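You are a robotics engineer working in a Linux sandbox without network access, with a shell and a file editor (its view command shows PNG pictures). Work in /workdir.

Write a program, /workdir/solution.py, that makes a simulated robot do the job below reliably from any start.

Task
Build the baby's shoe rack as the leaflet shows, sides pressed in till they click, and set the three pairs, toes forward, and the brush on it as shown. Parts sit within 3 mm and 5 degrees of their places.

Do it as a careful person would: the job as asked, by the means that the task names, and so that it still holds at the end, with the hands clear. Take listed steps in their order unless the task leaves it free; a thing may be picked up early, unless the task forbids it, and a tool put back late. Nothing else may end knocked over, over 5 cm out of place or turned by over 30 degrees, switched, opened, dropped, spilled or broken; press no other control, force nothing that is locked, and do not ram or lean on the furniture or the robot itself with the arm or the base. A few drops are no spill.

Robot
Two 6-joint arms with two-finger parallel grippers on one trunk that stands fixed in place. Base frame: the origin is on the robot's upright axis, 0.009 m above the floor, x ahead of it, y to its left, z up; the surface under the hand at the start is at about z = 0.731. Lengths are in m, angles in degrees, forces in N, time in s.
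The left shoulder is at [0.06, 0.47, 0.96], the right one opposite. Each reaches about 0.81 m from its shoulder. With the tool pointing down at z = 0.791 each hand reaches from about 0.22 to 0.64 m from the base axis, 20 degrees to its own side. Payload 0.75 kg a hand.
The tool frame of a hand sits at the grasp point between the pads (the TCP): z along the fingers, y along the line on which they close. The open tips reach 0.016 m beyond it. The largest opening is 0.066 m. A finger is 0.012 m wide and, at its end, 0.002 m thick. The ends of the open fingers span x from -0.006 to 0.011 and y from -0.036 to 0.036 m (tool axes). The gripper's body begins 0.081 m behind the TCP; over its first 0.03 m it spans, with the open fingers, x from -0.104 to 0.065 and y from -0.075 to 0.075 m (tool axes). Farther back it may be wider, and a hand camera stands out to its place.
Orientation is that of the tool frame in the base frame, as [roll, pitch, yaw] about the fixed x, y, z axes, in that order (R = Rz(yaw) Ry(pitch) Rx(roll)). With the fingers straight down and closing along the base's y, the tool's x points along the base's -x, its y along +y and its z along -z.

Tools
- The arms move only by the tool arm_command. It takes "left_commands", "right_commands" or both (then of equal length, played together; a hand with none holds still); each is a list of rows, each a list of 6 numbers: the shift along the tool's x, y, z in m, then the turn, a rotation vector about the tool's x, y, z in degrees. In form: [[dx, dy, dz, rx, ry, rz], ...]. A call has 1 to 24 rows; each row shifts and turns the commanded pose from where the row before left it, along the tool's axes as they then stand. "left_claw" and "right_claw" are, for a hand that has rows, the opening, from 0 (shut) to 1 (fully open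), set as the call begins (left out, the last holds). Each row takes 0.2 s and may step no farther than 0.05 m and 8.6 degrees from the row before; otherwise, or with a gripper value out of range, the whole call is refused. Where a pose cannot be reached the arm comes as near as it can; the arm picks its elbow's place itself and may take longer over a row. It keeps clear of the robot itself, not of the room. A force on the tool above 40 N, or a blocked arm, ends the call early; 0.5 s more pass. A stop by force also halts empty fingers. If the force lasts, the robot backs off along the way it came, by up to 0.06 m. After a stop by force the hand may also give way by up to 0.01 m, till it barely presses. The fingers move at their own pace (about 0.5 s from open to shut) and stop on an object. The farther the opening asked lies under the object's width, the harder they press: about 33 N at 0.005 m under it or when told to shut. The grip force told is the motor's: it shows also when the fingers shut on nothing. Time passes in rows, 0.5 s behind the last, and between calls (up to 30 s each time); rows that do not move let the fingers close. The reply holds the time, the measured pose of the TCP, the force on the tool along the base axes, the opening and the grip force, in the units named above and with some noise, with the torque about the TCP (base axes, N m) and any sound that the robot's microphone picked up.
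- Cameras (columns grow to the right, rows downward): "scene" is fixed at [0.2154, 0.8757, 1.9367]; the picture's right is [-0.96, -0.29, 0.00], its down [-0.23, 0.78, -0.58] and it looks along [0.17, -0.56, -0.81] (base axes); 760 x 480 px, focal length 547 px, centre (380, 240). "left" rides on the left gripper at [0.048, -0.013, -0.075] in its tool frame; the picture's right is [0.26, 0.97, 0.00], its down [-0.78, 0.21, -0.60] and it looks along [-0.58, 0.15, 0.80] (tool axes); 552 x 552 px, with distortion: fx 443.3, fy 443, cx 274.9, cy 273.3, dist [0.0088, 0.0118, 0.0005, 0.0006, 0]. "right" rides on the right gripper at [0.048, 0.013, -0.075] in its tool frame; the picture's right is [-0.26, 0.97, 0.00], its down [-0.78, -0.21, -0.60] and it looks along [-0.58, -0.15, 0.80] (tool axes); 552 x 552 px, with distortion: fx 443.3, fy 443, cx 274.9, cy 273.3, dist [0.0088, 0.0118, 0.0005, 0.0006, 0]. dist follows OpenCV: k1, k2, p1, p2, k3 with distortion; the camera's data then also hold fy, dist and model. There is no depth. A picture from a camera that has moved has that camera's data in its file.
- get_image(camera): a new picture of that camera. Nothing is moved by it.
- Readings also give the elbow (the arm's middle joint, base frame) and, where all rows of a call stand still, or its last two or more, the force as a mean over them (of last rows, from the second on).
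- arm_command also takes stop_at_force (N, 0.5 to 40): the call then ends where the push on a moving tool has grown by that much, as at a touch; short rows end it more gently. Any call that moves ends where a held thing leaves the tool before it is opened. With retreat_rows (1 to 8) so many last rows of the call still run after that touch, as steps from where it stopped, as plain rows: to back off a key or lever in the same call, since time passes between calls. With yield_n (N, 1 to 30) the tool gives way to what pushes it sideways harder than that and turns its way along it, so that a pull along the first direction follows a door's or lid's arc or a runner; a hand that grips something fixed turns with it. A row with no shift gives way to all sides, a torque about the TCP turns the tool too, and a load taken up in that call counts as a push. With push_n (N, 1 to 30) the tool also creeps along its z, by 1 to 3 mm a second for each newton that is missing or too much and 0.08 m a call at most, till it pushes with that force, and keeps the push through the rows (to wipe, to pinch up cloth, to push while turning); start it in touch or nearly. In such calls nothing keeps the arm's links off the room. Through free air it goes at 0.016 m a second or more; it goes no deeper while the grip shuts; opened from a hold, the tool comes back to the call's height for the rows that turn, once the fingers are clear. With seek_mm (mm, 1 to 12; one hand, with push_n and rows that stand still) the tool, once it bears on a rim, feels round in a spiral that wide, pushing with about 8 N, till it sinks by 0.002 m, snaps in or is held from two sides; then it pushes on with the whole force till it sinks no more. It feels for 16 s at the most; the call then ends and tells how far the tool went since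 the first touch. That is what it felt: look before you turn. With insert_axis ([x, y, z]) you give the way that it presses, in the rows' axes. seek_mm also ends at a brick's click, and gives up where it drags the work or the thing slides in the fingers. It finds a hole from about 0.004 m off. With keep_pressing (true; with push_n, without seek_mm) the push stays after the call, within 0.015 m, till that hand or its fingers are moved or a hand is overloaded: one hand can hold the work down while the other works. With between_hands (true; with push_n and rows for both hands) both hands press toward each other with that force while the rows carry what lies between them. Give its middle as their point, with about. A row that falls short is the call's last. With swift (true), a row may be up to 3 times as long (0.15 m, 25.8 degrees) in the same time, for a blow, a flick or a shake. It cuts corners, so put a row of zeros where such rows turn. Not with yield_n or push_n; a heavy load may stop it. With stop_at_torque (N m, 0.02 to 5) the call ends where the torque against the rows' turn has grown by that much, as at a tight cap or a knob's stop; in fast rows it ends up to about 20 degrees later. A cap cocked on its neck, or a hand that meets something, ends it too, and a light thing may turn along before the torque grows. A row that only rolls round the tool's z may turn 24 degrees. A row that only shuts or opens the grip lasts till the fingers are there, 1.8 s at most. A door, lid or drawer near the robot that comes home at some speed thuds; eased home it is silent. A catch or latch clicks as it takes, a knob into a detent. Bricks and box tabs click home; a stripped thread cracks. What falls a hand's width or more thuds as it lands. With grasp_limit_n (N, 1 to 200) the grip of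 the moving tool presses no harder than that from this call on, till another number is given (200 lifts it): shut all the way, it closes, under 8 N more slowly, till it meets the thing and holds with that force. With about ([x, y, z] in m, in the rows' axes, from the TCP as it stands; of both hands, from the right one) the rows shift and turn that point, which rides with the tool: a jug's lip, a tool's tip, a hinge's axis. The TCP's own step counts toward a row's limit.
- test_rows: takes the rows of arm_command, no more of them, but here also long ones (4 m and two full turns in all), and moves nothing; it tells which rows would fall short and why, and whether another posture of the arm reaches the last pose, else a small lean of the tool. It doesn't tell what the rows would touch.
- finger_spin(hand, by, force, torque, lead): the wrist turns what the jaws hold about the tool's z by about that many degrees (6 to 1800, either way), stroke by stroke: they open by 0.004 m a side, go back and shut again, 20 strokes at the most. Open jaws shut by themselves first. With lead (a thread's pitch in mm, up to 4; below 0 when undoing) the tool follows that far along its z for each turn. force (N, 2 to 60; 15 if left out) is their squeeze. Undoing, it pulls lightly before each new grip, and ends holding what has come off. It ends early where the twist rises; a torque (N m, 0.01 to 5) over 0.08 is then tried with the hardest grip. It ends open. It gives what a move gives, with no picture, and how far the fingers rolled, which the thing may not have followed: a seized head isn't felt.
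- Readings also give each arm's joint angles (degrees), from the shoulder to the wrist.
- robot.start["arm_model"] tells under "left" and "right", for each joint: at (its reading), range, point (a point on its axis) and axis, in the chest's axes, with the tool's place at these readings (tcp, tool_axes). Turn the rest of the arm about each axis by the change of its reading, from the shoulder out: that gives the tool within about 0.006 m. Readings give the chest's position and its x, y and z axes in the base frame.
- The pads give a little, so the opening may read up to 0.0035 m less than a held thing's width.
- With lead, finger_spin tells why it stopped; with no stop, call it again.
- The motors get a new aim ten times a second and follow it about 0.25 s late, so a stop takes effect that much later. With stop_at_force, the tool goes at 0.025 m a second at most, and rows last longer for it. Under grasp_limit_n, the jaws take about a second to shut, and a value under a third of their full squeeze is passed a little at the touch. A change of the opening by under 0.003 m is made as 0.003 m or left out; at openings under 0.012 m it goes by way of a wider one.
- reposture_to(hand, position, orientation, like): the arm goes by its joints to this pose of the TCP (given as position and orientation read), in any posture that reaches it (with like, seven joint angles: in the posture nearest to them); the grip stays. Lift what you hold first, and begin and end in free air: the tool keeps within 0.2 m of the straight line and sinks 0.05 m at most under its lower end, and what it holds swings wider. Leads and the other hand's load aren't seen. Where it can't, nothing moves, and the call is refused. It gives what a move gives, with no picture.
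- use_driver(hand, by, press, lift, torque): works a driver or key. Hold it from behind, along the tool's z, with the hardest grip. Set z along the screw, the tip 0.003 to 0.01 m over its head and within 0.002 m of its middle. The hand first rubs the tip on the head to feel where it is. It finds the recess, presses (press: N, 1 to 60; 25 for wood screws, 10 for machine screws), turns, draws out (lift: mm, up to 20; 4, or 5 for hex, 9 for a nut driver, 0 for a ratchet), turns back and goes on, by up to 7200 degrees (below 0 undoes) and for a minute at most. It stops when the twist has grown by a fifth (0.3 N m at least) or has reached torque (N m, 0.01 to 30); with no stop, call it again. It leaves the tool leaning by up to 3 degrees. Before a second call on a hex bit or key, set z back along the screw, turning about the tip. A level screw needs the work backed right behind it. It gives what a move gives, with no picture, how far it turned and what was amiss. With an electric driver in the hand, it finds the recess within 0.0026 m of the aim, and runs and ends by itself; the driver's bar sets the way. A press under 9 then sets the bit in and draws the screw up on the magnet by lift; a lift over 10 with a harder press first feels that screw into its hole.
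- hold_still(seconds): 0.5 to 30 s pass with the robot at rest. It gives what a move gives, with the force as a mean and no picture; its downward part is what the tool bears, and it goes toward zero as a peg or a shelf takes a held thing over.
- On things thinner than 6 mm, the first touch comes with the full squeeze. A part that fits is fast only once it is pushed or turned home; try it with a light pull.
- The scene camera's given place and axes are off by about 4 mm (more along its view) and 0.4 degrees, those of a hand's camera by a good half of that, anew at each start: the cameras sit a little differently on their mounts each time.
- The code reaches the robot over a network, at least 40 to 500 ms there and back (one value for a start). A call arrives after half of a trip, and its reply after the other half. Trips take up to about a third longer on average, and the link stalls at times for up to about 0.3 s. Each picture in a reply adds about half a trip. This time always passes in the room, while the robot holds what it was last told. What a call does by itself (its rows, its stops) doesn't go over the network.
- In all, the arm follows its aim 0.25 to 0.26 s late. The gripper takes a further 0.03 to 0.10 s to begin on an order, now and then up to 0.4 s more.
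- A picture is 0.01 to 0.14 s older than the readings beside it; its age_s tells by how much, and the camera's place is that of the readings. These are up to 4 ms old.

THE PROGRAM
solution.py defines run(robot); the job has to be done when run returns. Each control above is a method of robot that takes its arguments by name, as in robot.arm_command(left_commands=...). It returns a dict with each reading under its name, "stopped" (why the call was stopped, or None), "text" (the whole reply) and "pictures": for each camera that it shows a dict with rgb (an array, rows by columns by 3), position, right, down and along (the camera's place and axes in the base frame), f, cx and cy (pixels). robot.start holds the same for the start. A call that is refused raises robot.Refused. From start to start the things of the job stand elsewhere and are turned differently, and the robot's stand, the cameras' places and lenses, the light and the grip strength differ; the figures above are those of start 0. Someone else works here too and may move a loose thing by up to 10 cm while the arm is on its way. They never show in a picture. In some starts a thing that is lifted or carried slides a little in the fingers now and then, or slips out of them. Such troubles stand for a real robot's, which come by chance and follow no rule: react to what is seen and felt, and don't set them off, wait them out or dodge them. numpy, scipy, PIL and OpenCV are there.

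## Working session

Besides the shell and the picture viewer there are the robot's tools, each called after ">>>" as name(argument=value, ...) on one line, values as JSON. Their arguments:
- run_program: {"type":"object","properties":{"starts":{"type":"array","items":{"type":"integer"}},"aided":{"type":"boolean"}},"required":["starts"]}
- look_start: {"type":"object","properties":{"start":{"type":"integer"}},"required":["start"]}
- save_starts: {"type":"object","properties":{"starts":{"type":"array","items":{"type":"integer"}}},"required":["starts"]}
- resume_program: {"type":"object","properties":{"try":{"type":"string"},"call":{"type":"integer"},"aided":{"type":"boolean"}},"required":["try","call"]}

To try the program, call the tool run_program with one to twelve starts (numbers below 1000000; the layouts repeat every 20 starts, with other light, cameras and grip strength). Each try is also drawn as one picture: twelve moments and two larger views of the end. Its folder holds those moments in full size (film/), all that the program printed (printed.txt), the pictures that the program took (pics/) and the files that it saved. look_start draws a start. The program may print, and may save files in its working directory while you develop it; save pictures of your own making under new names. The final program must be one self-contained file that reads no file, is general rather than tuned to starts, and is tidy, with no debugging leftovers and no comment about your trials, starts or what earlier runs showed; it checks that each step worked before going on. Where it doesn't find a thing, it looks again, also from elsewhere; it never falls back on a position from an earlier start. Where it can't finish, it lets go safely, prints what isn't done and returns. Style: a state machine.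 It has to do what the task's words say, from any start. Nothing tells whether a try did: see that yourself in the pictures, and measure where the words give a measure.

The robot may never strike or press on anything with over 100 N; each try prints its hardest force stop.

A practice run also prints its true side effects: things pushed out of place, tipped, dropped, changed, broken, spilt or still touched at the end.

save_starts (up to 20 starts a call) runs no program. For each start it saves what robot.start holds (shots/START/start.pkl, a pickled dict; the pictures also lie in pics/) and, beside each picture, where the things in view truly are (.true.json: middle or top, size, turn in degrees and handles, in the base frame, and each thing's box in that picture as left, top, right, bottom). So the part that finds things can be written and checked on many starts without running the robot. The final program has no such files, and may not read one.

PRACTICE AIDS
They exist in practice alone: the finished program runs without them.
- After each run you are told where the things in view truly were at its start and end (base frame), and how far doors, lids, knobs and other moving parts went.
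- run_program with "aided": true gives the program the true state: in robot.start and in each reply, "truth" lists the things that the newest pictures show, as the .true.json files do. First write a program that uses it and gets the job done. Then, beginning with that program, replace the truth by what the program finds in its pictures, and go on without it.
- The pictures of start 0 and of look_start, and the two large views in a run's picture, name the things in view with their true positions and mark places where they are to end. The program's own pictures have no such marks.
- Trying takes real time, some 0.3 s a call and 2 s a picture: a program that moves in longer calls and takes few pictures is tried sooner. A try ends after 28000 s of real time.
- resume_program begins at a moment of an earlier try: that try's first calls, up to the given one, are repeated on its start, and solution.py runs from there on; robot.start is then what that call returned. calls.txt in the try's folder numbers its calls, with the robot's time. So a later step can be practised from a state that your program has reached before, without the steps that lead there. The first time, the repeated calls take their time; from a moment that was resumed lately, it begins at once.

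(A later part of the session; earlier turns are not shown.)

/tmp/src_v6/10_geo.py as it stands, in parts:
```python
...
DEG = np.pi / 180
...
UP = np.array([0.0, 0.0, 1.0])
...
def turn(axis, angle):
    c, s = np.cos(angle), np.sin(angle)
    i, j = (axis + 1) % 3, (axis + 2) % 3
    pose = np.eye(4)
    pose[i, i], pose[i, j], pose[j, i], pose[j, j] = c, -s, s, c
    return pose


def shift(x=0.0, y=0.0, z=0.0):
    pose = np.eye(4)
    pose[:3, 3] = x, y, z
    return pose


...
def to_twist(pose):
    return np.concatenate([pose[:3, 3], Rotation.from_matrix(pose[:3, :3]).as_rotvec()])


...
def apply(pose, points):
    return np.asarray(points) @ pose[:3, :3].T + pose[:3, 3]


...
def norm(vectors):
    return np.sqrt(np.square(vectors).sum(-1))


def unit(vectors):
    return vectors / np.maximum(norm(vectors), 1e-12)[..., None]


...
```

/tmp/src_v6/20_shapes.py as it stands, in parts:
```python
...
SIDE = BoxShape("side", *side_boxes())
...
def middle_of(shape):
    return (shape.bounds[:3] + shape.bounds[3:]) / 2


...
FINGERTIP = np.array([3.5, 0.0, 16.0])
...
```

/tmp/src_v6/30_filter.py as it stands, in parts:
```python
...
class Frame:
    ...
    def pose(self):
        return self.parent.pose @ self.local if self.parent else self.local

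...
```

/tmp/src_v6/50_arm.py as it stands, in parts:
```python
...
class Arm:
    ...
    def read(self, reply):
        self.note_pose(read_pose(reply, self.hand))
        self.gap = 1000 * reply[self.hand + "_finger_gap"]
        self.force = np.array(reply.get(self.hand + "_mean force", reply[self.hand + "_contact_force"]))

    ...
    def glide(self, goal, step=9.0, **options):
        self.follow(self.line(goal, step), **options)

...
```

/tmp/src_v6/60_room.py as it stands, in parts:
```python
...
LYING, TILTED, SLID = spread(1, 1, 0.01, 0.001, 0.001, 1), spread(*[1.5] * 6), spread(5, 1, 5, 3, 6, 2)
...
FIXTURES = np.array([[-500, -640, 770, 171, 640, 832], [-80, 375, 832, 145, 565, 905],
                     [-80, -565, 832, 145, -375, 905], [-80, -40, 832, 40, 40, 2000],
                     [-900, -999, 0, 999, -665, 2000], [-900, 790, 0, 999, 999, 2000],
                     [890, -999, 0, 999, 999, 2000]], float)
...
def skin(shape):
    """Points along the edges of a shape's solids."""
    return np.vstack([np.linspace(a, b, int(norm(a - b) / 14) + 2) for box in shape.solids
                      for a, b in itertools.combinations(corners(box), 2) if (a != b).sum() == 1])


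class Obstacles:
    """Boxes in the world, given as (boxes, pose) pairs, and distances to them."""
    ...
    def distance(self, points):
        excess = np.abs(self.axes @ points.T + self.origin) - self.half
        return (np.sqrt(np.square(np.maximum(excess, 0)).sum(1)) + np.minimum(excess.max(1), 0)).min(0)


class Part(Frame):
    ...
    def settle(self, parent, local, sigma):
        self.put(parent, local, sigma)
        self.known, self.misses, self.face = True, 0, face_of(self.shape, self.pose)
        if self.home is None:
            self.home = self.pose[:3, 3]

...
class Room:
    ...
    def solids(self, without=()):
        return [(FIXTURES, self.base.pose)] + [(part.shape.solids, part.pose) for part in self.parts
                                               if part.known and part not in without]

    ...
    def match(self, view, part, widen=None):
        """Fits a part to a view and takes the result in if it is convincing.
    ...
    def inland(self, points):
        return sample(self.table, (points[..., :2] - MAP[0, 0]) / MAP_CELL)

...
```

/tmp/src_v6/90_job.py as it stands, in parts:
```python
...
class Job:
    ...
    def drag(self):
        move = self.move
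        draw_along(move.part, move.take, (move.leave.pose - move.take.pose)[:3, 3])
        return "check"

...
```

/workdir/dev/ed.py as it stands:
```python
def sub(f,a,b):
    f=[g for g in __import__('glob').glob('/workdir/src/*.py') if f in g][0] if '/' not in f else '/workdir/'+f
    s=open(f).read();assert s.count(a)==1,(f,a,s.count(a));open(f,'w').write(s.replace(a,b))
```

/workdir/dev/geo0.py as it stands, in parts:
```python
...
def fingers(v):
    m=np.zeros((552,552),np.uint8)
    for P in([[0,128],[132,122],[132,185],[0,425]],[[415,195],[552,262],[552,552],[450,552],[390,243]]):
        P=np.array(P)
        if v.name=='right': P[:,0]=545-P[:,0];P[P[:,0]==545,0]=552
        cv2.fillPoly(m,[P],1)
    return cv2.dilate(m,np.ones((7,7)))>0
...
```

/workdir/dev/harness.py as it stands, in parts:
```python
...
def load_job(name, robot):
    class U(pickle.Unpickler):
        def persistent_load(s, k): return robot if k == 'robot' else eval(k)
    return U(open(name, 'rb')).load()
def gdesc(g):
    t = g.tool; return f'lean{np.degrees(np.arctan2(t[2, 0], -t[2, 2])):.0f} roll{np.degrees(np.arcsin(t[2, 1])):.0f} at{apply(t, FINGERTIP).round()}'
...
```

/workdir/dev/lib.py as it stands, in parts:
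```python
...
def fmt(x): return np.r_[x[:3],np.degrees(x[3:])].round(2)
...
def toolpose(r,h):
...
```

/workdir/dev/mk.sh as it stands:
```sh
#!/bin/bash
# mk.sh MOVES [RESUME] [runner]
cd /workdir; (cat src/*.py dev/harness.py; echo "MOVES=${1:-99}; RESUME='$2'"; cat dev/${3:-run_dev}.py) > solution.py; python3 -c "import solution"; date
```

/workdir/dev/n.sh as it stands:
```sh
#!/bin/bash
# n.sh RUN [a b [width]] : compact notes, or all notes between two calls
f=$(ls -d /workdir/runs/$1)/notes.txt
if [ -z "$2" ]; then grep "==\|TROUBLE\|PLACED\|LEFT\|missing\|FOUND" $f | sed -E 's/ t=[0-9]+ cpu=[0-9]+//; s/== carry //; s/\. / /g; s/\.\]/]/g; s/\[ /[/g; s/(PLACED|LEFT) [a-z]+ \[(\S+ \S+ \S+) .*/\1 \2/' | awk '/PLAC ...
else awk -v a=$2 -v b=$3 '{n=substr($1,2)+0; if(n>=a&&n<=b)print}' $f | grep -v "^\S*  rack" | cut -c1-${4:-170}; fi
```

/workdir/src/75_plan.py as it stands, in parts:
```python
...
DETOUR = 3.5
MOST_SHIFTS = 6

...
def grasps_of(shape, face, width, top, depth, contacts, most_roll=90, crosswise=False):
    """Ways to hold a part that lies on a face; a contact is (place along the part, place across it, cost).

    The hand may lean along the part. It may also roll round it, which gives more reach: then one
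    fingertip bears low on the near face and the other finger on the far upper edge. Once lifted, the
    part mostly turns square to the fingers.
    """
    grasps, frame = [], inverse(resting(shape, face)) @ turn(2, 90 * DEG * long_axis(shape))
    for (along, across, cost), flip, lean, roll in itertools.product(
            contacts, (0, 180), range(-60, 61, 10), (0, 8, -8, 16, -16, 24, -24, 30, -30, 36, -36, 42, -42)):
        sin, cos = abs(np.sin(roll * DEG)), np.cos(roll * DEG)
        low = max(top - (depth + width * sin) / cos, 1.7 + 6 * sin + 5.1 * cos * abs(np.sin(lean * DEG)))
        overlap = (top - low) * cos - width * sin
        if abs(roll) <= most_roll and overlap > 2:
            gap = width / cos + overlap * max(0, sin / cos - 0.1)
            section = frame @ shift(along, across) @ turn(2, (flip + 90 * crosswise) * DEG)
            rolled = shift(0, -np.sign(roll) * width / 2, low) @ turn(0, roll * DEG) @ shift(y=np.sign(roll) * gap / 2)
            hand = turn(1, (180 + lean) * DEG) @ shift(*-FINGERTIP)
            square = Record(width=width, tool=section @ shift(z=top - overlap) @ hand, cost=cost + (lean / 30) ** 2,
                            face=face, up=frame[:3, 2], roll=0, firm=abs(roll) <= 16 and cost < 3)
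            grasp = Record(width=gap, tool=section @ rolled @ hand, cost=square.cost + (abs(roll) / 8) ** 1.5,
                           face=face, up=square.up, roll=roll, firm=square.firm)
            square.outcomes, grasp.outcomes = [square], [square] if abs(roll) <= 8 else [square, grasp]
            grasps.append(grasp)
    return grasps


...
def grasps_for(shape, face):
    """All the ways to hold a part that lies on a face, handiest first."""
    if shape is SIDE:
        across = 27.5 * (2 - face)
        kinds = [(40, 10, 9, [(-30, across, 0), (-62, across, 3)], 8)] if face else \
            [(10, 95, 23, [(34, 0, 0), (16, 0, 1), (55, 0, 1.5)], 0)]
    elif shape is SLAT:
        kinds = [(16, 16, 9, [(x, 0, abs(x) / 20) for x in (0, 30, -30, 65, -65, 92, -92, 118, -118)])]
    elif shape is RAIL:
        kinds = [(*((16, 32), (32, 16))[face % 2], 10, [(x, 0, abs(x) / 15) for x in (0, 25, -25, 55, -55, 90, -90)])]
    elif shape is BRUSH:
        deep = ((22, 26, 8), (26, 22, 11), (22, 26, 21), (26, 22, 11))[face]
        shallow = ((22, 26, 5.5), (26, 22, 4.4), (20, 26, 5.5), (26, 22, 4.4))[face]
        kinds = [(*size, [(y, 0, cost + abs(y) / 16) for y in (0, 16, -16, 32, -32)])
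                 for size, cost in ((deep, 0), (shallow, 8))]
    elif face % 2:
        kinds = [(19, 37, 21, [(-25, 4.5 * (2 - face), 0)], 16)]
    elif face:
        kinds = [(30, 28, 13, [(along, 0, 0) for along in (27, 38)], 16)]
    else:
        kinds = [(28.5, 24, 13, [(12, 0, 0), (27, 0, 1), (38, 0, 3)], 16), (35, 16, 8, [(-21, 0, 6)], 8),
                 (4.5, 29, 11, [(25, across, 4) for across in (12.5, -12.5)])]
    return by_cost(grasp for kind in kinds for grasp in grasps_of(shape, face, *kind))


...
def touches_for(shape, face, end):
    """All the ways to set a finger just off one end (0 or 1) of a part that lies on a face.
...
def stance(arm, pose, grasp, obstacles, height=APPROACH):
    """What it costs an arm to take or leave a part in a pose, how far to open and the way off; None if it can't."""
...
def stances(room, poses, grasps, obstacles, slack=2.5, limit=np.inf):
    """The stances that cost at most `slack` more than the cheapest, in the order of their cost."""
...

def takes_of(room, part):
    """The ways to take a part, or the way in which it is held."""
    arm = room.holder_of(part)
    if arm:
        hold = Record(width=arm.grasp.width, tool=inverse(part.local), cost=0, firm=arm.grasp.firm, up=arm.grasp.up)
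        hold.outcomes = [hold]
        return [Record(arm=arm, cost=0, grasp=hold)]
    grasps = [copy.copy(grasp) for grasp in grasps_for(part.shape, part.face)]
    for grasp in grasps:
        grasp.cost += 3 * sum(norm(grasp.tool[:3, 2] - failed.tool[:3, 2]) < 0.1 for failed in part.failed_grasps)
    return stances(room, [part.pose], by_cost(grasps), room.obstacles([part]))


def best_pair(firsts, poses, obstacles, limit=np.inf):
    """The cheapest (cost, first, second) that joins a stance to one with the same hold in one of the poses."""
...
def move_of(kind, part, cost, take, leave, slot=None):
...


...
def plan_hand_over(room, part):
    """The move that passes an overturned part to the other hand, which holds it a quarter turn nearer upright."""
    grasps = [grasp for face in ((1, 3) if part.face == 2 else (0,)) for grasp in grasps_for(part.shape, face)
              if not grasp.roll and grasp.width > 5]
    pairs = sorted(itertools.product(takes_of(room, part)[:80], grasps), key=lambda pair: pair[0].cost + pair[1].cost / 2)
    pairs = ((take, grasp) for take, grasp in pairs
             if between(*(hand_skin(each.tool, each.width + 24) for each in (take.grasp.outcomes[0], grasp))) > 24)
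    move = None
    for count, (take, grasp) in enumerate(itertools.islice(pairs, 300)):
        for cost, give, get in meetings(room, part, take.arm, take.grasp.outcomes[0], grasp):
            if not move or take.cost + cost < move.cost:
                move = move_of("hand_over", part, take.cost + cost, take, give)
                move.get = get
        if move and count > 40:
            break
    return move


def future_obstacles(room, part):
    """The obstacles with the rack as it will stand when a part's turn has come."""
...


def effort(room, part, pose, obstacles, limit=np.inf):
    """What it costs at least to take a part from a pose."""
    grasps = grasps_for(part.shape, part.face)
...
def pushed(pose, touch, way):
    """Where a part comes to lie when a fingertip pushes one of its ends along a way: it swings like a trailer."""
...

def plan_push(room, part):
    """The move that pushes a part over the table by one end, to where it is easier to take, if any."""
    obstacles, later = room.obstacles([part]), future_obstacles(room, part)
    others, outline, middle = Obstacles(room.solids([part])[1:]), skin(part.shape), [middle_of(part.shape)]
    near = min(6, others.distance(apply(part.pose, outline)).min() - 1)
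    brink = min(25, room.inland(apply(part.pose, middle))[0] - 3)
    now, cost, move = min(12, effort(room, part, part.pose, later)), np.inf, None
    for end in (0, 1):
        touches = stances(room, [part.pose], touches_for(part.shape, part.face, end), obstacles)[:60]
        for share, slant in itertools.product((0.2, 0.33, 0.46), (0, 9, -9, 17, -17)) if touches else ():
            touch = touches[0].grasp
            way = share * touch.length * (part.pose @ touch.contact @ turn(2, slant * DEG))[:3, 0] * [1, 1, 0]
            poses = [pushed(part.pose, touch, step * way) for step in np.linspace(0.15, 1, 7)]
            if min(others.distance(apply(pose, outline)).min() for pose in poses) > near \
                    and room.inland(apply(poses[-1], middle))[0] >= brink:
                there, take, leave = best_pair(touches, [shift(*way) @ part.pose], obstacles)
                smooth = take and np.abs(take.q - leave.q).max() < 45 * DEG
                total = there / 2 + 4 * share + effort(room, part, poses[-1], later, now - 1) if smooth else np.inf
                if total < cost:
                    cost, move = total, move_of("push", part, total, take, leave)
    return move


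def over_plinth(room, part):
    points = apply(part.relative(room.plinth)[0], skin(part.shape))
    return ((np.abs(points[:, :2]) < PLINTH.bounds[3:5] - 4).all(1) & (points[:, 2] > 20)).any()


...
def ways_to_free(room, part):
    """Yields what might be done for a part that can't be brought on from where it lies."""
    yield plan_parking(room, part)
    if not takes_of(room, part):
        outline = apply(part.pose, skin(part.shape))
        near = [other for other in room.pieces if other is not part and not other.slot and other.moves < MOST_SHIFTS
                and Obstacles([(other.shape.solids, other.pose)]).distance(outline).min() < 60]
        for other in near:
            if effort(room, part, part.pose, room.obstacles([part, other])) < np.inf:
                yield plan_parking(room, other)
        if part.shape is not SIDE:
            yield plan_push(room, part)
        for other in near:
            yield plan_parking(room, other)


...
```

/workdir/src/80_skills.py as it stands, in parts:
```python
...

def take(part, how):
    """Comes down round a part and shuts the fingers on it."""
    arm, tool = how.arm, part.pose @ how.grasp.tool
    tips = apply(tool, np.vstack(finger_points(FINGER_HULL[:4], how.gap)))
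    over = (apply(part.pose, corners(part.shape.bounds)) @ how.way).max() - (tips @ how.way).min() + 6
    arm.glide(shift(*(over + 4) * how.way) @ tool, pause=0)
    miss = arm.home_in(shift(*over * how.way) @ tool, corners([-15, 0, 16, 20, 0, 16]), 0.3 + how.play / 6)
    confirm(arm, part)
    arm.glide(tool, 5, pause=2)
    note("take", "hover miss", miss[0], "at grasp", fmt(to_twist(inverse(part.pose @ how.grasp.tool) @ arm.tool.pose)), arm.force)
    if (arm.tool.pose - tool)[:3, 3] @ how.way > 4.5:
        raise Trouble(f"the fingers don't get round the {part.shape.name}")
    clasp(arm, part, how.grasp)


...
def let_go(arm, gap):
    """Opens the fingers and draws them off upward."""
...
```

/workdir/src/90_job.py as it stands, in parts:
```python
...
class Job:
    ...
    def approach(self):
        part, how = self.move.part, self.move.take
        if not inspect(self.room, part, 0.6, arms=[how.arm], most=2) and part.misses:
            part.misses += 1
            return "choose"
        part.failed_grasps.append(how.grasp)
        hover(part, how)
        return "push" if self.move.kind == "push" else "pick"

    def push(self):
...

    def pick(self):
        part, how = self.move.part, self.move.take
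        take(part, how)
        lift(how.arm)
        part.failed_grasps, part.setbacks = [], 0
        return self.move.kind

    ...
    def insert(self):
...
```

```bash
cd /workdir/dev; cat lib.py | head -30; python3 - <<'E'
from lib import *
L=pickle.load(open('/workdir/runs/038_start151/log.pkl','rb'))
for i,(n,k,r) in enumerate(L):
    if i+477<538: continue
    if 'left_position' in r: print(i+477,n,len(k.get('left_commands',[])),apply(toolpose(r,'left'),FINGERTIP).round(1),r['left_orientation'],r['left_contact_force'],r['left_finger_gap'],r['left_finger_force'])
    for t in r.get('truth',[]):
        if 'slat' in t['name'] and t['centre'][0]<.25: print('    ',t['centre'],t['yaw'],t['tilt'])
print(FIXTURES)
E
```

```text
import glob,pickle,time,sys
for f in sorted(glob.glob('/workdir/src/*.py'))+['/workdir/dev/harness.py']: exec(compile(open(f).read(),f,'exec'))
np.set_printoptions(suppress=True,linewidth=170,precision=3)
def fmt(x): return np.r_[x[:3],np.degrees(x[3:])].round(2)
def campose(p):
    M=shift(*np.array(p['position'])*1000);M[:3,:3]=Rotation.from_matrix(np.array([p['right'],p['down'],p['along']]).T).as_matrix();return M
def toolpose(r,h):
    M=shift(*np.array(r[h+'_position'])*1000);M[:3,:3]=Rotation.from_euler('xyz',r[h+'_orientation'],degrees=True).as_matrix();return M
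def drawfit(im,f,sc=1):
    for p,h in zip(f.edges.pixel,f.hit): cv2.circle(im,(int((p[0]+.5)*sc),int((p[1]+.5)*sc)),1,(255,0,0) if h else (0,0,255),-1)
def tile(ims,cols,out='/tmp/a.png',sc=1):
    H=max(i.shape[0] for i in ims);W=max(i.shape[1] for i in ims)
    ims=[np.pad(i,((0,H-i.shape[0]),(0,W-i.shape[1]),(0,0))) for i in ims]
    while len(ims)%cols: ims.append(np.zeros_like(ims[0]))
    cv2.imwrite(out,cv2.resize(np.vstack([np.hstack(ims[i:i+cols]) for i in range(0,len(ims),cols)]),None,fx=sc,fy=sc,interpolation=cv2.INTER_AREA))
class Replay:
    class Refused(Exception): pass
    def __init__(s,run):
        import json
        s.d=f'/workdir/runs/{run}';s.L=pickle.load(open(s.d+'/log.pkl','rb'));s.i=0;fs=sorted(glob.glob(s.d+'/pics/*.png'),key=lambda f:int(f.split('/')[-1].split('_')[0]))[3:];s.f={}
        for i,(n,k,r) in enumerate(s.L):
            if r['pictures']: s.f[i]=fs.pop(0)
        s.start=pickle.load(open(s.d+'/start.pkl' if os.path.exists(s.d+'/start.pkl') else f'/workdir/shots/{run.split("start")[1]}/start.pkl','rb'))
    def __getattr__(s,name):
        def call(**k):
            n,kk,r=s.L[s.i];assert n==name,(s.i,n,name)
            r={**r,'pictures':{c:{**p,'rgb':cv2.imread(s.f[s.i])[:,:,::-1]} for c,p in r['pictures'].items()}}
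            s.i+=1;return r
        return call
import json
538 arm_command 9 [196.6 330.1 774.8] [-157.9, -7.5, 89.8] [1.2, -0.3, 1.7] 0.028 0.1
     [0.178, 0.445, 0.754] -81.0 0
539 arm_command 9 [198.  330.3 775. ] [-157.9, -7.5, 89.8] [-0.1, -0.4, 1.4] 0.028 0.1
     [0.178, 0.445, 0.754] -81.0 0
     [0.178, 0.445, 0.754] -81.0 0
541 arm_command 7 [197.5 330.7 755.2] [-157.9, -7.7, 90.3] [0.2, 0.5, 0.9] 0.028 0.0
     [0.178, 0.445, 0.754] -81.0 0
542 arm_command 5 [197.1 330.6 755.6] [-157.5, -7.3, 90.1] [0.4, 0.4, 10.7] 0.0166 32.7
     [0.179, 0.446, 0.755] -81.0 2
543 arm_command 8 [232.9 330.4 759.2] [-157.7, -7.5, 90.1] [-1.1, 0.8, -1.3] 0.0149 32.9
     [0.212, 0.445, 0.758] -81.0 20
544 arm_command 8 [235.  329.9 819.7] [-158.1, -7.5, 90.3] [-1.2, -0.7, -1.5] 0.0 25.3
     [0.183, 0.432, 0.754] -80.0 90
545 arm_command 3 [235.1 330.1 819.8] [-158.1, -7.6, 90.4] [0.0, 0.8, 0.2] 0.0 25.8
     [0.183, 0.432, 0.754] -80.0 90
546 arm_command 3 [234.9 329.9 819.9] [-158.0, -7.5, 90.2] [-0.5, 0.8, -0.3] 0.0061 0.1
     [0.183, 0.432, 0.754] -80.0 90
547 reposture_to 0 [235.  329.9 819.1] [-158.1, -7.5, 90.3] [0.6, 0.3, 0.4] 0.0061 0.1
     [0.183, 0.432, 0.754] -80.0 90
     [0.183, 0.432, 0.754] -80.0 90
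[[-500. -640.  770.  171.  640.  832.]
 [ -80.  375.  832.  145.  565.  905.]
 [ -80. -565.  832.  145. -375.  905.]
 [ -80.  -40.  832.   40.   40. 2000.]
 [-900. -999.    0.  999. -665. 2000.]
 [-900.  790.    0.  999.  999. 2000.]
 [ 890. -999.    0.  999.  999. 2000.]]
```

```bash
cd /workdir; cat src/50_arm.py; cd dev; python3 v.py 038 0.7 536 540
```

```text
# -------------------------------------------------------------------- arms

JOINT_OFFSET = np.array([1.5, 0.6, 0.6, 3.5, 2.2, 3.5]) * DEG
JOINT_SLACK = np.array([0.02, 0.02, 0.02, 0.05, 0.05, 0.05]) * DEG
FRICTION = np.array([0.25, 0.66, 0.42, 0.14, 0.12, 0.28]) * DEG
SAG = np.array([0.0, 0.147, 0.172, 0.8, 0.6, 4.0]) * DEG
COMPLIANCE = np.array([1.3, 0.26, 0.27, 1.2, 1.0, 4.0]) * DEG
RUN_UP, MOST_BIAS = 0.55 * DEG, spread(7, 7, 7, 1, 1, 1)
OPEN, SOFT_GRIP = 66.0, 15

# Spheres (x, y, z, radius) round the gripper's body and its cameras, in the tool frame.
GRIPPER = np.array([*[(x, y, -93, 16) for x in (-17, 17) for y in (-63, -40, -15, 15, 40, 63)], (0, 0, -125, 42),
                    (0, 0, -165, 36), (0, 0, -200, 40), (50, -10, -84, 17), (50, 10, -84, 17),
                    (-78, 0, -112, 33), (-45, 0, -125, 22)], float)
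FINGER_SKIN = np.vstack([np.linspace(FINGER_HULL[i], FINGER_HULL[i + 4], 11 if i < 4 else 3, endpoint=False)
                         for i in range(12)])


class Trouble(Exception):
    """A step did not work out."""


class Tool(Frame):
    """Where a hand truly is, given its joint readings and the estimated errors of its arm."""

    def __init__(self, belief, base, hand):
        self.belief = belief
        self.shoulder = Frame(belief, base, shift(*SHOULDER[hand]), spread(3, 3, 2, 0.3, 0.3, 0.1))
        self.offset, self.slack = belief.add(JOINT_OFFSET), belief.add(JOINT_SLACK)
        self.q = np.zeros(6)

    @property
    def error(self):
        return self.belief.x[self.offset] + self.belief.x[self.slack]

    def frames(self, q):
        return self.shoulder.pose @ links(q + self.error)

    @property
    def pose(self):
        return self.frames(self.q)[6]

    def jacobian(self):
        frames = links(self.q + self.error)
        out = adjoint(inverse(frames[6])) @ self.shoulder.jacobian()
        out[:, self.offset] = out[:, self.slack] = np.kron(np.eye(2), frames[6, :3, :3].T) @ joint_jacobian(frames)
        return out

    def solver(self, leeway=0.0):
        """A function that gives the joint readings for a true pose, or None if out of range."""
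        to_shoulder, error = inverse(self.shoulder.pose), self.error
        low, high = JOINT_LOW - 4 * leeway, JOINT_HIGH + leeway

        def solve(pose):
            q = solve_joints(to_shoulder @ pose)
            return q - error if q is not None and ((low < q - error) & (q - error < high)).all() else None
        return solve


def read_pose(reply, hand):
    pose = shift(*1000 * np.array(reply[hand + "_position"]))
    pose[:3, :3] = Rotation.from_euler("xyz", reply[hand + "_orientation"], degrees=True).as_matrix()
    return pose


def picture_pose(picture):
    pose = shift(*1000 * np.array(picture["position"]))
    pose[:3, :3] = Rotation.from_matrix(np.transpose([picture[k] for k in ("right", "down", "along")])).as_matrix()
    return pose


class Arm:
    """Drives one arm by its joints, making up for their sag and friction."""

    def __init__(self, room, hand):
        self.room, self.hand = room, hand
        self.sign = 1 if hand == "left" else -1
        self.tool = Tool(room.belief, room.base, hand)
        self.fingers = Frame(room.belief, self.tool, np.eye(4), spread(0.15, 0.15, 0.2, 0.3, 0.3, 0.3))
        start = room.robot.start
        self.mount = inverse(read_pose(start, hand)) @ picture_pose(start["pictures"][hand])
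        frame = Frame(room.belief, self.tool, self.mount, spread(2.5, 2.5, 3, 0.3, 0.3, 0.3))
        self.camera = Record(name=hand, frame=frame, palette=Palette(), arm=self, shots=0)
        self.camera.view = View(start["pictures"][hand], self.camera)
        self.rest = np.array([13 + 27 * self.sign, -30, 135, 0, 60, 0]) * DEG
        self.held = self.grasp = None
        # The held part as the hand's own camera sees it, which errs in the same way throughout a hold.
        self.glimpse = Frame(room.belief, None, np.eye(4), np.zeros(6))
        self.way = np.zeros(6)
        self.read(start)
        self.restart(self.tool.q, False)

    def restart(self, q, synced):
        """Takes the robot to aim at `q`; `synced` tells whether that is known exactly."""
        self.target, self.aim, self.commanded, self.synced = q, q, links(q)[6], synced
        self.bias, self.lessons = np.zeros(6), 0

    def read(self, reply):
        self.note_pose(read_pose(reply, self.hand))
        self.gap = 1000 * reply[self.hand + "_finger_gap"]
        self.force = np.array(reply.get(self.hand + "_mean force", reply[self.hand + "_contact_force"]))

    def note_pose(self, pose):
        q = solve_joints(shift(*-SHOULDER[self.hand]) @ pose)
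        if q is not None:
            self.tool.q = q

    def reposture(self, q):
        """Goes to joint angles by the robot's own planner, which leaves the aim exactly known."""
        pose = shift(*SHOULDER[self.hand]) @ links(q)[6]
        like = np.insert(q * [-self.sign, 1, 1, -self.sign, 1, -self.sign], 2, 0) / DEG
        self.room.call("reposture_to", hand=self.hand, position=(pose[:3, 3] / 1000).tolist(), like=like.tolist(),
                       orientation=Rotation.from_matrix(pose[:3, :3]).as_euler("xyz", degrees=True).tolist())
        self.restart(q, True)

    def rows_to(self, aim):
        """As few rows as take the commanded pose to an aim along a straight line of the joints."""
        for count in itertools.count(1):
            poses = [self.commanded]
            for q in np.linspace(self.aim, aim, count + 1)[1:]:
                pose = links(q)[6]
                poses.append(shift(*pose[:3, 3]) @ from_twist(self.bias) @ shift(*-pose[:3, 3]) @ pose)
            steps = np.array([to_twist(inverse(a) @ b) for a, b in zip(poses, poses[1:])])
            if norm(steps[:, :3]).max() < 46 and norm(steps[:, 3:]).max() < 8.2 * DEG:
                self.aim, self.commanded = aim, poses[-1]
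                return (steps / spread(1000, 1000, 1000, 1, 1, 1)).tolist()

    def send(self, aims, gap, **options):
        rows = [row for aim in aims for row in self.rows_to(aim)]
        if gap is not None:
            options[self.hand + "_claw"] = float(np.clip(gap / OPEN, 0, 1))
        for first in range(0, len(rows), 24):
            reply = self.room.call("arm_command", **{self.hand + "_commands": rows[first:first + 24]}, **options)
            if reply["stopped"] or "out of reach" in reply["text"]:
                self.restart(self.tool.q, False)
                raise Trouble(f"the {self.hand} arm was stopped: {reply['stopped'] or 'out of reach'}")

    def follow(self, path, gap=None, push=0.0, pause=1):
        """Takes the joint readings along a path; `push` is a downward force, one or one a point."""
        aims = []
        for q, force in zip(path, np.broadcast_to(push, len(path))):
            frames = links(q + self.tool.error)
            strain = -COMPLIANCE * joint_jacobian(frames)[2] * force / 1000
            self.way = np.clip(self.way + (q - self.target + strain) / (0.08 * DEG), -1, 1)
            load = MASS[self.held.shape.name] if self.held else 0.0
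            aims.append(q + FRICTION * self.way - SAG * gravity_torque(frames, load) + strain)
            self.target = q
        self.send(aims + aims[-1:] * pause, gap)

    def grip(self, gap, pause=3):
        soft = self.held and self.held.shape.name == "shoe"
        self.send([self.aim] * pause, gap, grasp_limit_n=SOFT_GRIP if soft else 200)

    def holds(self):
        return 0.67 * self.grasp.outcomes[0].width - 1.2 < self.gap < 1.33 * self.grasp.width + 2

    def joints(self, pose):
        q = self.tool.solver(1.5 * DEG)(pose)
        if q is None:
            raise Trouble(f"the {self.hand} arm can't reach")
        return q

    def line(self, goal, step):
        """Joint readings along the straight line from the last target to a pose."""
        start = self.tool.frames(self.target)[6]
        twist = to_twist(inverse(start) @ goal)
        count = int(max(norm(twist[:3]), 150 * norm(twist[3:])) / step) + 1
        return [self.joints(start @ from_twist(twist * share)) for share in np.arange(1, count + 1) / count]

    def glide(self, goal, step=9.0, **options):
        self.follow(self.line(goal, step), **options)

    def learn(self):
        """In free air: puts a share of what the tool fell short by into the later aims."""
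        self.lessons += 1
        short = joint_jacobian(links(self.tool.q)) @ (self.target - self.tool.q)
        self.bias = np.clip(self.bias + short / (min(self.lessons, 4) + 0.5), -MOST_BIAS, MOST_BIAS)

    def home_in(self, goal, points, tolerance, tries=5):
        """Comes down on a pose until the tool's `points` lie level with their places.

        Each joint makes a run-up from the same side every time, so its friction repeats.
        """
        q = self.joints(goal)
        back = self.joints(shift(z=10) @ goal) - q
        back = np.where(back < 0, -1, 1) * np.maximum(np.abs(back), RUN_UP)
        for attempt in range(tries):
            self.follow([q + share * back for share in (1, 1, 1, 0.65, 0.35, 0.12, 0)], pause=2)
            self.learn()
            miss = apply(self.tool.pose, points) - apply(goal, points)
            if norm(miss * [1, 1, 0.4]).max() < tolerance + 0.15 * attempt:
                break
        return miss

    def spheres(self, q):
        """Centres and radii of spheres round the gripper's body and the arm."""
        frames = self.tool.frames(q)
        shoulder, elbow, wrist = frames[1:4, :3, 3]
        limbs = np.vstack([np.linspace(wrist, elbow, 8)[1:], np.linspace(elbow, shoulder, 6)[1:-1]])
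        return np.vstack([apply(frames[6], GRIPPER[:, :3]), limbs]), np.r_[GRIPPER[:, 3], [36] * 6, [55] * 5]


MASS = {"side": 0.12, "slat": 0.04, "rail": 0.08, "shoe": 0.03, "brush": 0.03}
```

View /tmp/a.png

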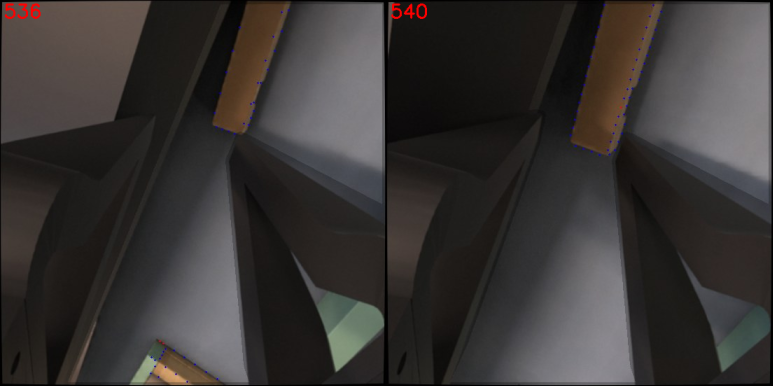

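```bash
cd /workdir/runs; python3 - <<'E'
import glob,re,collections
C=collections.defaultdict(lambda:[0,0,0])
for f in sorted(glob.glob('0[23]*/notes.txt')):
    if int(f[:3])<25: continue
    T=open(f).read().split('== ')
    for s in T:
        m=re.match(r'carry t=\d+ cpu=\d+ (slat|rail) \d+ \w+ lean(\S+) roll(\S+) at\[\s*(\S+)',s)
        if m:
            k=(m[1],abs(round(float(m[4])/5)*5),'roll>16' if abs(float(m[3]))>17 else '')
            C[k][0]+=1; C[k][1]+='TROUBLE pick' in s; C[k][2]+='TROUBLE' in s
for k in sorted(C): print(k,C[k])
E
```

```text
('rail', 0, '') [45, 0, 1]
('rail', 5, '') [1, 0, 0]
('rail', 55, '') [1, 0, 0]
('slat', 0, '') [141, 3, 8]
('slat', 0, 'roll>16') [3, 0, 1]
('slat', 30, '') [8, 0, 2]
('slat', 65, '') [3, 0, 0]
('slat', 120, 'roll>16') [2, 1, 1]
```

```bash
cd /workdir; cp -r src /tmp/src_v7; cd dev; python3 - <<'E'
from ed import sub
sub('75_plan','MOST_SHIFTS = 6','MOST_SHIFTS = 9')
sub('75_plan','''                           face=face, up=square.up, roll=roll, firm=square.firm)
''','''                           face=face, up=square.up, roll=roll, firm=square.firm, lifts=abs(along) < 80)
''')
sub('75_plan','''    part mostly turns square to the fingers.
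''','''    part mostly turns square to the fingers. Held far from its middle, it can only be dragged.
''')
sub('75_plan','''        kinds = [(*((16, 32), (32, 16))[face % 2], 10, [(x, 0, abs(x) / 15) for x in (0, 25, -25, 55, -55, 90, -90)])]
''','''        kinds = [(*((16, 32), (32, 16))[face % 2], 10,
                  [(x, 0, abs(x) / 15) for x in (0, 25, -25, 55, -55, 90, -90, 118, -118)])]
''')
sub('75_plan','''def takes_of(room, part):
    """The ways to take a part, or the way in which it is held."""
''','''def takes_of(room, part, to_lift=True):
    """The ways to take a part, or the way in which it is held."""
''')
sub('75_plan','''    grasps = [copy.copy(grasp) for grasp in grasps_for(part.shape, part.face)]
''','''    grasps = [copy.copy(grasp) for grasp in grasps_for(part.shape, part.face) if grasp.lifts or not to_lift]
''')
sub('75_plan','''              if not grasp.roll and grasp.width > 5]''','''              if grasp.lifts and not grasp.roll and grasp.width > 5]''')
s=open('/workdir/src/75_plan.py').read()
a=s.index('def plan_push(');b=s.index('def over_plinth')
s=s[:a]+'''def pushes(room, part):
    """Yields ways to push a part by one end: the stances, the part's way and the pose that the hand ends for."""
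    for end in (0, 1):
        touches = stances(room, [part.pose], touches_for(part.shape, part.face, end), room.obstacles([part]))[:60]
        for share, slant in itertools.product((0.2, 0.33, 0.46), (0, 9, -9, 17, -17)) if touches else ():
            touch = touches[0].grasp
            way = share * touch.length * (part.pose @ touch.contact @ turn(2, slant * DEG))[:3, 0] * [1, 1, 0]
            poses = [pushed(part.pose, touch, step * way) for step in np.linspace(0.15, 1, 7)]
            yield touches, poses, shift(*way) @ part.pose


def drags(room, part):
    """Yields ways to drag a part in the fingers, in the same form as pushes."""
    takes = takes_of(room, part, False)[:40]
    for length, angle in itertools.product((25, 40, 60, 90), np.arange(0, 360, 20) * DEG) if takes else ():
        poses = [shift(step * np.cos(angle), step * np.sin(angle)) @ part.pose for step in np.linspace(5, length, 7)]
        yield takes, poses, poses[-1]


def plan_slide(room, part, kind):
    """The push or drag that brings a part over the table to where it is easier to take, if any."""
    obstacles, later = room.obstacles([part]), future_obstacles(room, part)
    others, outline, middle = Obstacles(room.solids([part])[1:]), skin(part.shape), [middle_of(part.shape)]
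    near = min(6, others.distance(apply(part.pose, outline)).min() - 1)
    brink = min(25, room.inland(apply(part.pose, middle))[0] - 3)
    now, move = min(12, effort(room, part, part.pose, later)), None
    for takes, poses, end in (pushes if kind == "push" else drags)(room, part):
        if min(others.distance(apply(pose, outline)).min() for pose in poses) > near \\
                and room.inland(apply(poses[-1], middle))[0] >= brink:
            there, take, leave = best_pair(takes, [end], obstacles)
            if take and np.abs(take.q - leave.q).max() < 45 * DEG:
                cost = there / 2 + norm((end - part.pose)[:3, 3]) / 60 + effort(room, part, poses[-1], later, now - 1)
                if cost < (move.cost if move else np.inf):
                    move = move_of(kind, part, cost, take, leave)
    return move


'''+s[b:]
open('/workdir/src/75_plan.py','w').write(s)
sub('75_plan','''        if part.shape is not SIDE:
            yield plan_push(room, part)
''','''        if part.shape is not SIDE:
            yield plan_slide(room, part, "drag")
            yield plan_slide(room, part, "push")
''')
sub('75_plan','''                yield plan_push(room, part)
''','''                yield plan_slide(room, part, "push")
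''')
sub('80_skills','''def take(part, how):''','''def drag_along(part, how, pose):
    """Drags a part over the table to a pose."""
    take(part, how)
    how.arm.glide(shift(z=3) @ pose @ how.grasp.tool, 4)
    let_go(how.arm, how.gap)
    part.settle(None, pose, LYING * [6, 6, 1, 1, 1, 5])


def take(part, how):''')
sub('90_job','''        return "push" if self.move.kind == "push" else "pick"
''','''        return self.move.kind if self.move.kind in ("push", "drag") else "pick"
''')
sub('90_job','''    def pick(self):''','''    def drag(self):
        move = self.move
        drag_along(move.part, move.take, move.leave.pose)
        return "check"

    def pick(self):''')
E
grep -n "plan_push" ../src/*; ./mk.sh 8 033_start151/job0476.pkl
```

```text
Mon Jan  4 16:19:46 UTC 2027
```

>>> resume_program(try="033_start151", call=476, aided=true)

```text
start 151: the program ran to its end; ended at 1006 s after 55 calls; force stops 0; side effects: none; picture: runs/039_start151/film.png
truly, at the start (base frame, m): rack plinth middle [0.362, 0.017, 0.754], turned -91.0 degrees; rack slat middle [0.219, 0.316, 0.754], turned -89.0 degrees; rack slat middle [0.335, 0.297, 0.754], turned -88.0 degrees; heel rail middle [0.299, 0.317, 0.762], turned -87.0 degrees; rack slat middle [0.375, 0.314, 0.754], turned -84.0 degrees; rack slat middle [0.432, 0.335, 0.754], turned -82.0 degrees; rack slat middle [0.573, 0.232, 0.754], turned -80.0 degrees; heel rail middle [0.498, 0.361, 0.762], turned -90.0 degrees; pram shoe middle [0.671, -0.257, 0.76], turned 96.0 degrees; pram shoe middle [0.507, -0.436, 0.76], turned -101.0 degrees; pram shoe middle [0.573, -0.213, 0.76], turned 176.0 degrees; pram shoe middle [0.29, -0.401, 0.76], turned 97.0 degrees; pram shoe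 middle [0.331, -0.268, 0.76], turned 88.0 degrees; pram shoe middle [0.417, -0.341, 0.76], turned 85.0 degrees; small shoe brush middle [0.613, -0.06, 0.759], turned -169.0 degrees; stepped side middle [0.375, -0.156, 0.799], turned -88.0 degrees
truly, at the end (base frame, m): rack plinth middle [0.361, 0.018, 0.754], turned -90.0 degrees; rack slat middle [0.178, 0.443, 0.754], turned -81.0 degrees; rack slat middle [0.283, 0.019, 0.783], turned 90.0 degrees; rack slat middle [0.315, 0.019, 0.783], turned 90.0 degrees; heel rail middle [0.299, 0.317, 0.762], turned -87.0 degrees; rack slat middle [0.381, 0.018, 0.838], turned -90.0 degrees; rack slat middle [0.413, 0.017, 0.838], turned -90.0 degrees; rack slat middle [0.445, 0.018, 0.838], turned -90.0 degrees; heel rail middle [0.498, 0.361, 0.762], turned -90.0 degrees; pram shoe middle [0.671, -0.257, 0.76], turned 96.0 degrees; pram shoe middle [0.507, -0.436, 0.76], turned -101.0 degrees; pram shoe middle [0.573, -0.213, 0.76], turned 176.0 degrees; pram shoe middle [0.29, -0.401, 0.76], turned 97.0 degrees; pram shoe middle [0.331, -0.268, 0.76], turned 88.0 degrees; pram shoe middle [0.417, -0.341, 0.76], turned 85.0 degrees; small shoe brush middle [0.613, -0.06, 0.759], turned -169.0 degrees
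Not done; not in place: slat, rail, rail, shoe, shoe, shoe, shoe, shoe, shoe, brush.
placed 7 moves 11 troubles 0
```

```bash
cd /workdir/dev; ./n.sh '039*' | tail; ls ../runs/039*/*.pkl; cat > /tmp/q2.py <<'E'
import sys; sys.path.insert(0,'/workdir/dev')
from lib import *
import lib, types
m=types.ModuleType('solution'); m.__dict__.update(lib.__dict__); sys.modules['solution']=m
class Rb: start=None
job=load_job(sorted(glob.glob('/workdir/runs/039*/job*.pkl'))[-1],Rb());R=job.room;part=R.parts[5]
print(fmt(to_twist(part.pose)), part.moves)
takes=takes_of(R,part,False); print(len(takes),[(gdesc(t.grasp),round(t.cost,1)) for t in takes[:5]])
obstacles, later = R.obstacles([part]), future_obstacles(R, part)
others, outline, middle = Obstacles(R.solids([part])[1:]), skin(part.shape), [middle_of(part.shape)]
print(others.distance(apply(part.pose, outline)).min(), R.inland(apply(part.pose, middle)), effort(R,part,part.pose,later))
for takes,poses,end in drags(R,part):
    w=(end-part.pose)[:3,3]
    if w[0]<10: continue
    print(w.round(),round(min(others.distance(apply(pose, outline)).min() for pose in poses),1),R.inland(apply(end,middle)),round(best_pair(takes,[end],obstacles)[0],1),round(effort(R,part,end,later),1))
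E
python3 /tmp/q2.py
```

```text
[476] == push slat 5 left lean-28 roll-13 at[-104 -6 14] cost 9.54 from [192 334 0] to [221 445 0] -> LEFT -5.29 35.34 0.01
[495] == search t=920
[505] FOUND slat [190.31 397.43 -0.19 1.85 -1.88 -83.5 ] face 0
[505] == push slat 5 left lean-28 roll-13 at[104 6 14] cost 10.51 from [190 397 -0] to [199 447 -0] -> LEFT -2.24 -12.22 0.98
[528] == unload t=991
../runs/039_start151/end.pkl
../runs/039_start151/job0476.pkl
../runs/039_start151/job0495.pkl
../runs/039_start151/job0505.pkl
../runs/039_start151/job0528.pkl
../runs/039_start151/log.pkl
[186.99 447.42   0.26   1.43  -2.22 -80.22] 2
4 [('lean10 roll-24 at[118.  -1.   9.]', np.float64(9.9)), ('lean-10 roll24 at[118.  -1.   9.]', np.float64(9.9)), ('lean20 roll-24 at[118.  -0.   9.]', np.float64(10.0)), ('lean-20 roll24 at[118.  -0.   9.]', np.float64(10.1))]
83.22001938890025 [10.528] 9.898664467703785
[25.  0.  0.] 58.3 [31.189] inf 5.6
[23.  9.  0.] 59.3 [26.222] inf 5.9
[19. 16.  0.] 63.3 [20.861] inf 6.5
[12. 22.  0.] 69.6 [14.504] inf 7.2
[ 12. -22.   0.] 71.8 [21.399] inf 7.0
[ 19. -16.   0.] 64.9 [29.385] inf 6.3
[23. -9.  0.] 60.2 [33.219] inf 5.9
[40.  0.  0.] 43.3 [45.514] inf 3.9
[38. 14.  0.] 45.0 [38.409] inf 4.1
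[31. 26.  0.] 51.3 [31.784] inf 4.9
[20. 35.  0.] 61.5 [21.667] inf 6.4
[ 20. -35.   0.] 65.0 [27.397] inf 6.0
[ 31. -26.   0.] 53.9 [37.514] inf 5.0
[ 38. -14.   0.] 46.4 [47.004] inf 4.1
[60.  0.  0.] 23.3 [64.584] inf 2.3
[56. 21.  0.] 25.9 [56.405] inf 2.5
[46. 39.  0.] 35.4 [46.467] inf 3.3
[30. 52.  0.] 50.6 [31.157] inf 5.0
[10. 59.  0.] 69.8 [12.445] inf 7.8
[ 10. -59.   0.] 75.8 [18.175] inf 7.4
[ 30. -52.   0.] 55.9 [36.887] inf 4.9
[ 46. -39.   0.] 39.3 [52.197] inf 3.4
[ 56. -21.   0.] 28.0 [63.766] inf 2.5
[90.  0.  0.] -6.3 [93.234] inf 1.6
[85. 31.  0.] -2.5 [83.264] inf 0.8
[69. 58.  0.] 11.4 [68.402] inf 1.8
[45. 78.  0.] 34.3 [45.482] inf 3.4
[16. 89.  0.] 63.1 [17.459] inf 7.0
[ 16. -89.   0.] 72.1 [20.324] inf 6.7
[ 45. -78.   0.] 42.2 [51.212] inf 3.5
[ 69. -58.   0.] 17.3 [74.132] inf 1.9
[ 85. -31.   0.] 0.3 [88.994] inf 3.2
```

```bash
cd /workdir/dev; python3 - <<'E'
from ed import sub
sub('75_plan','''            there, take, leave = best_pair(takes, [end], obstacles)
            if take and np.abs(take.q - leave.q).max() < 45 * DEG:
                cost = there / 2 + norm((end - part.pose)[:3, 3]) / 60 + effort(room, part, poses[-1], later, now - 1)
                if cost < (move.cost if move else np.inf):
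                    move = move_of(kind, part, cost, take, leave)
    return move
''','''            cost = norm((end - part.pose)[:3, 3]) / 60 + effort(room, part, poses[-1], later, now - 1)
            for take in takes:
                leave = cost + take.cost / 2 < least and stance(take.arm, end, take.grasp, obstacles)
                if leave and cost + (take.cost + leave.cost) / 2 < least and np.abs(take.q - leave.q).max() < 45 * DEG:
                    least = cost + (take.cost + leave.cost) / 2
                    move = move_of(kind, part, least, take, leave)
    return move
''')
sub('75_plan','''    now, move = min(12, effort(room, part, part.pose, later)), None
''','''    now, least, move = min(12, effort(room, part, part.pose, later)), np.inf, None
''')
sub('75_plan','''            touch = Record(width=gap, tool=tool, up=frame[:3, :3] @ unit(UP - hand[:3, 2]), contact=contact,
                           length=np.ptp(box[:, 0]), cost=abs(lean - 15) / 10 + abs(roll) / 25 + 2 - 2 * abs(hand[0, 1]))
            touch.outcomes = [touch]
            touches.append(touch)
''','''            cost = abs(lean - 15) / 10 + abs(roll) / 25 + 2 - 2 * abs(hand[0, 1])
            touches.append(Record(width=gap, tool=tool, up=frame[:3, :3] @ unit(UP - hand[:3, 2]), cost=cost,
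                                  contact=contact, length=np.ptp(box[:, 0])))
''')
E
./mk.sh 3 039_start151/job0528.pkl
```

```text
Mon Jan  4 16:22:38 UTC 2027
```

>>> resume_program(try="039_start151", call=528, aided=true)

```text
start 151: the program ran to its end; ended at 1150 s after 76 calls; force stops 0; side effects: none; picture: runs/040_start151/film.png
truly, at the start (base frame, m): rack plinth middle [0.362, 0.017, 0.754], turned -91.0 degrees; rack slat middle [0.219, 0.316, 0.754], turned -89.0 degrees; rack slat middle [0.335, 0.297, 0.754], turned -88.0 degrees; heel rail middle [0.299, 0.317, 0.762], turned -87.0 degrees; rack slat middle [0.375, 0.314, 0.754], turned -84.0 degrees; rack slat middle [0.432, 0.335, 0.754], turned -82.0 degrees; rack slat middle [0.573, 0.232, 0.754], turned -80.0 degrees; heel rail middle [0.498, 0.361, 0.762], turned -90.0 degrees; pram shoe middle [0.671, -0.257, 0.76], turned 96.0 degrees; pram shoe middle [0.507, -0.436, 0.76], turned -101.0 degrees; pram shoe middle [0.573, -0.213, 0.76], turned 176.0 degrees; pram shoe middle [0.29, -0.401, 0.76], turned 97.0 degrees; pram shoe middle [0.331, -0.268, 0.76], turned 88.0 degrees; pram shoe middle [0.417, -0.341, 0.76], turned 85.0 degrees; small shoe brush middle [0.613, -0.06, 0.759], turned -169.0 degrees; stepped side middle [0.375, -0.156, 0.799], turned -88.0 degrees
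truly, at the end (base frame, m): rack plinth middle [0.361, 0.018, 0.754], turned -90.0 degrees; rack slat middle [0.251, 0.019, 0.783], turned -90.0 degrees; rack slat middle [0.283, 0.019, 0.783], turned 90.0 degrees; rack slat middle [0.315, 0.019, 0.783], turned 90.0 degrees; heel rail middle [0.299, 0.317, 0.762], turned -87.0 degrees; rack slat middle [0.381, 0.018, 0.838], turned -90.0 degrees; rack slat middle [0.413, 0.017, 0.838], turned -90.0 degrees; rack slat middle [0.445, 0.018, 0.838], turned -90.0 degrees; heel rail middle [0.498, 0.361, 0.762], turned -90.0 degrees; pram shoe middle [0.671, -0.257, 0.76], turned 96.0 degrees; pram shoe middle [0.507, -0.436, 0.76], turned -101.0 degrees; pram shoe middle [0.573, -0.213, 0.76], turned 176.0 degrees; pram shoe middle [0.29, -0.401, 0.76], turned 97.0 degrees; pram shoe middle [0.331, -0.268, 0.76], turned 88.0 degrees; pram shoe middle [0.417, -0.341, 0.76], turned 85.0 degrees; small shoe brush middle [0.613, -0.06, 0.759], turned -169.0 degrees
placed 8 moves 14 troubles 0
```

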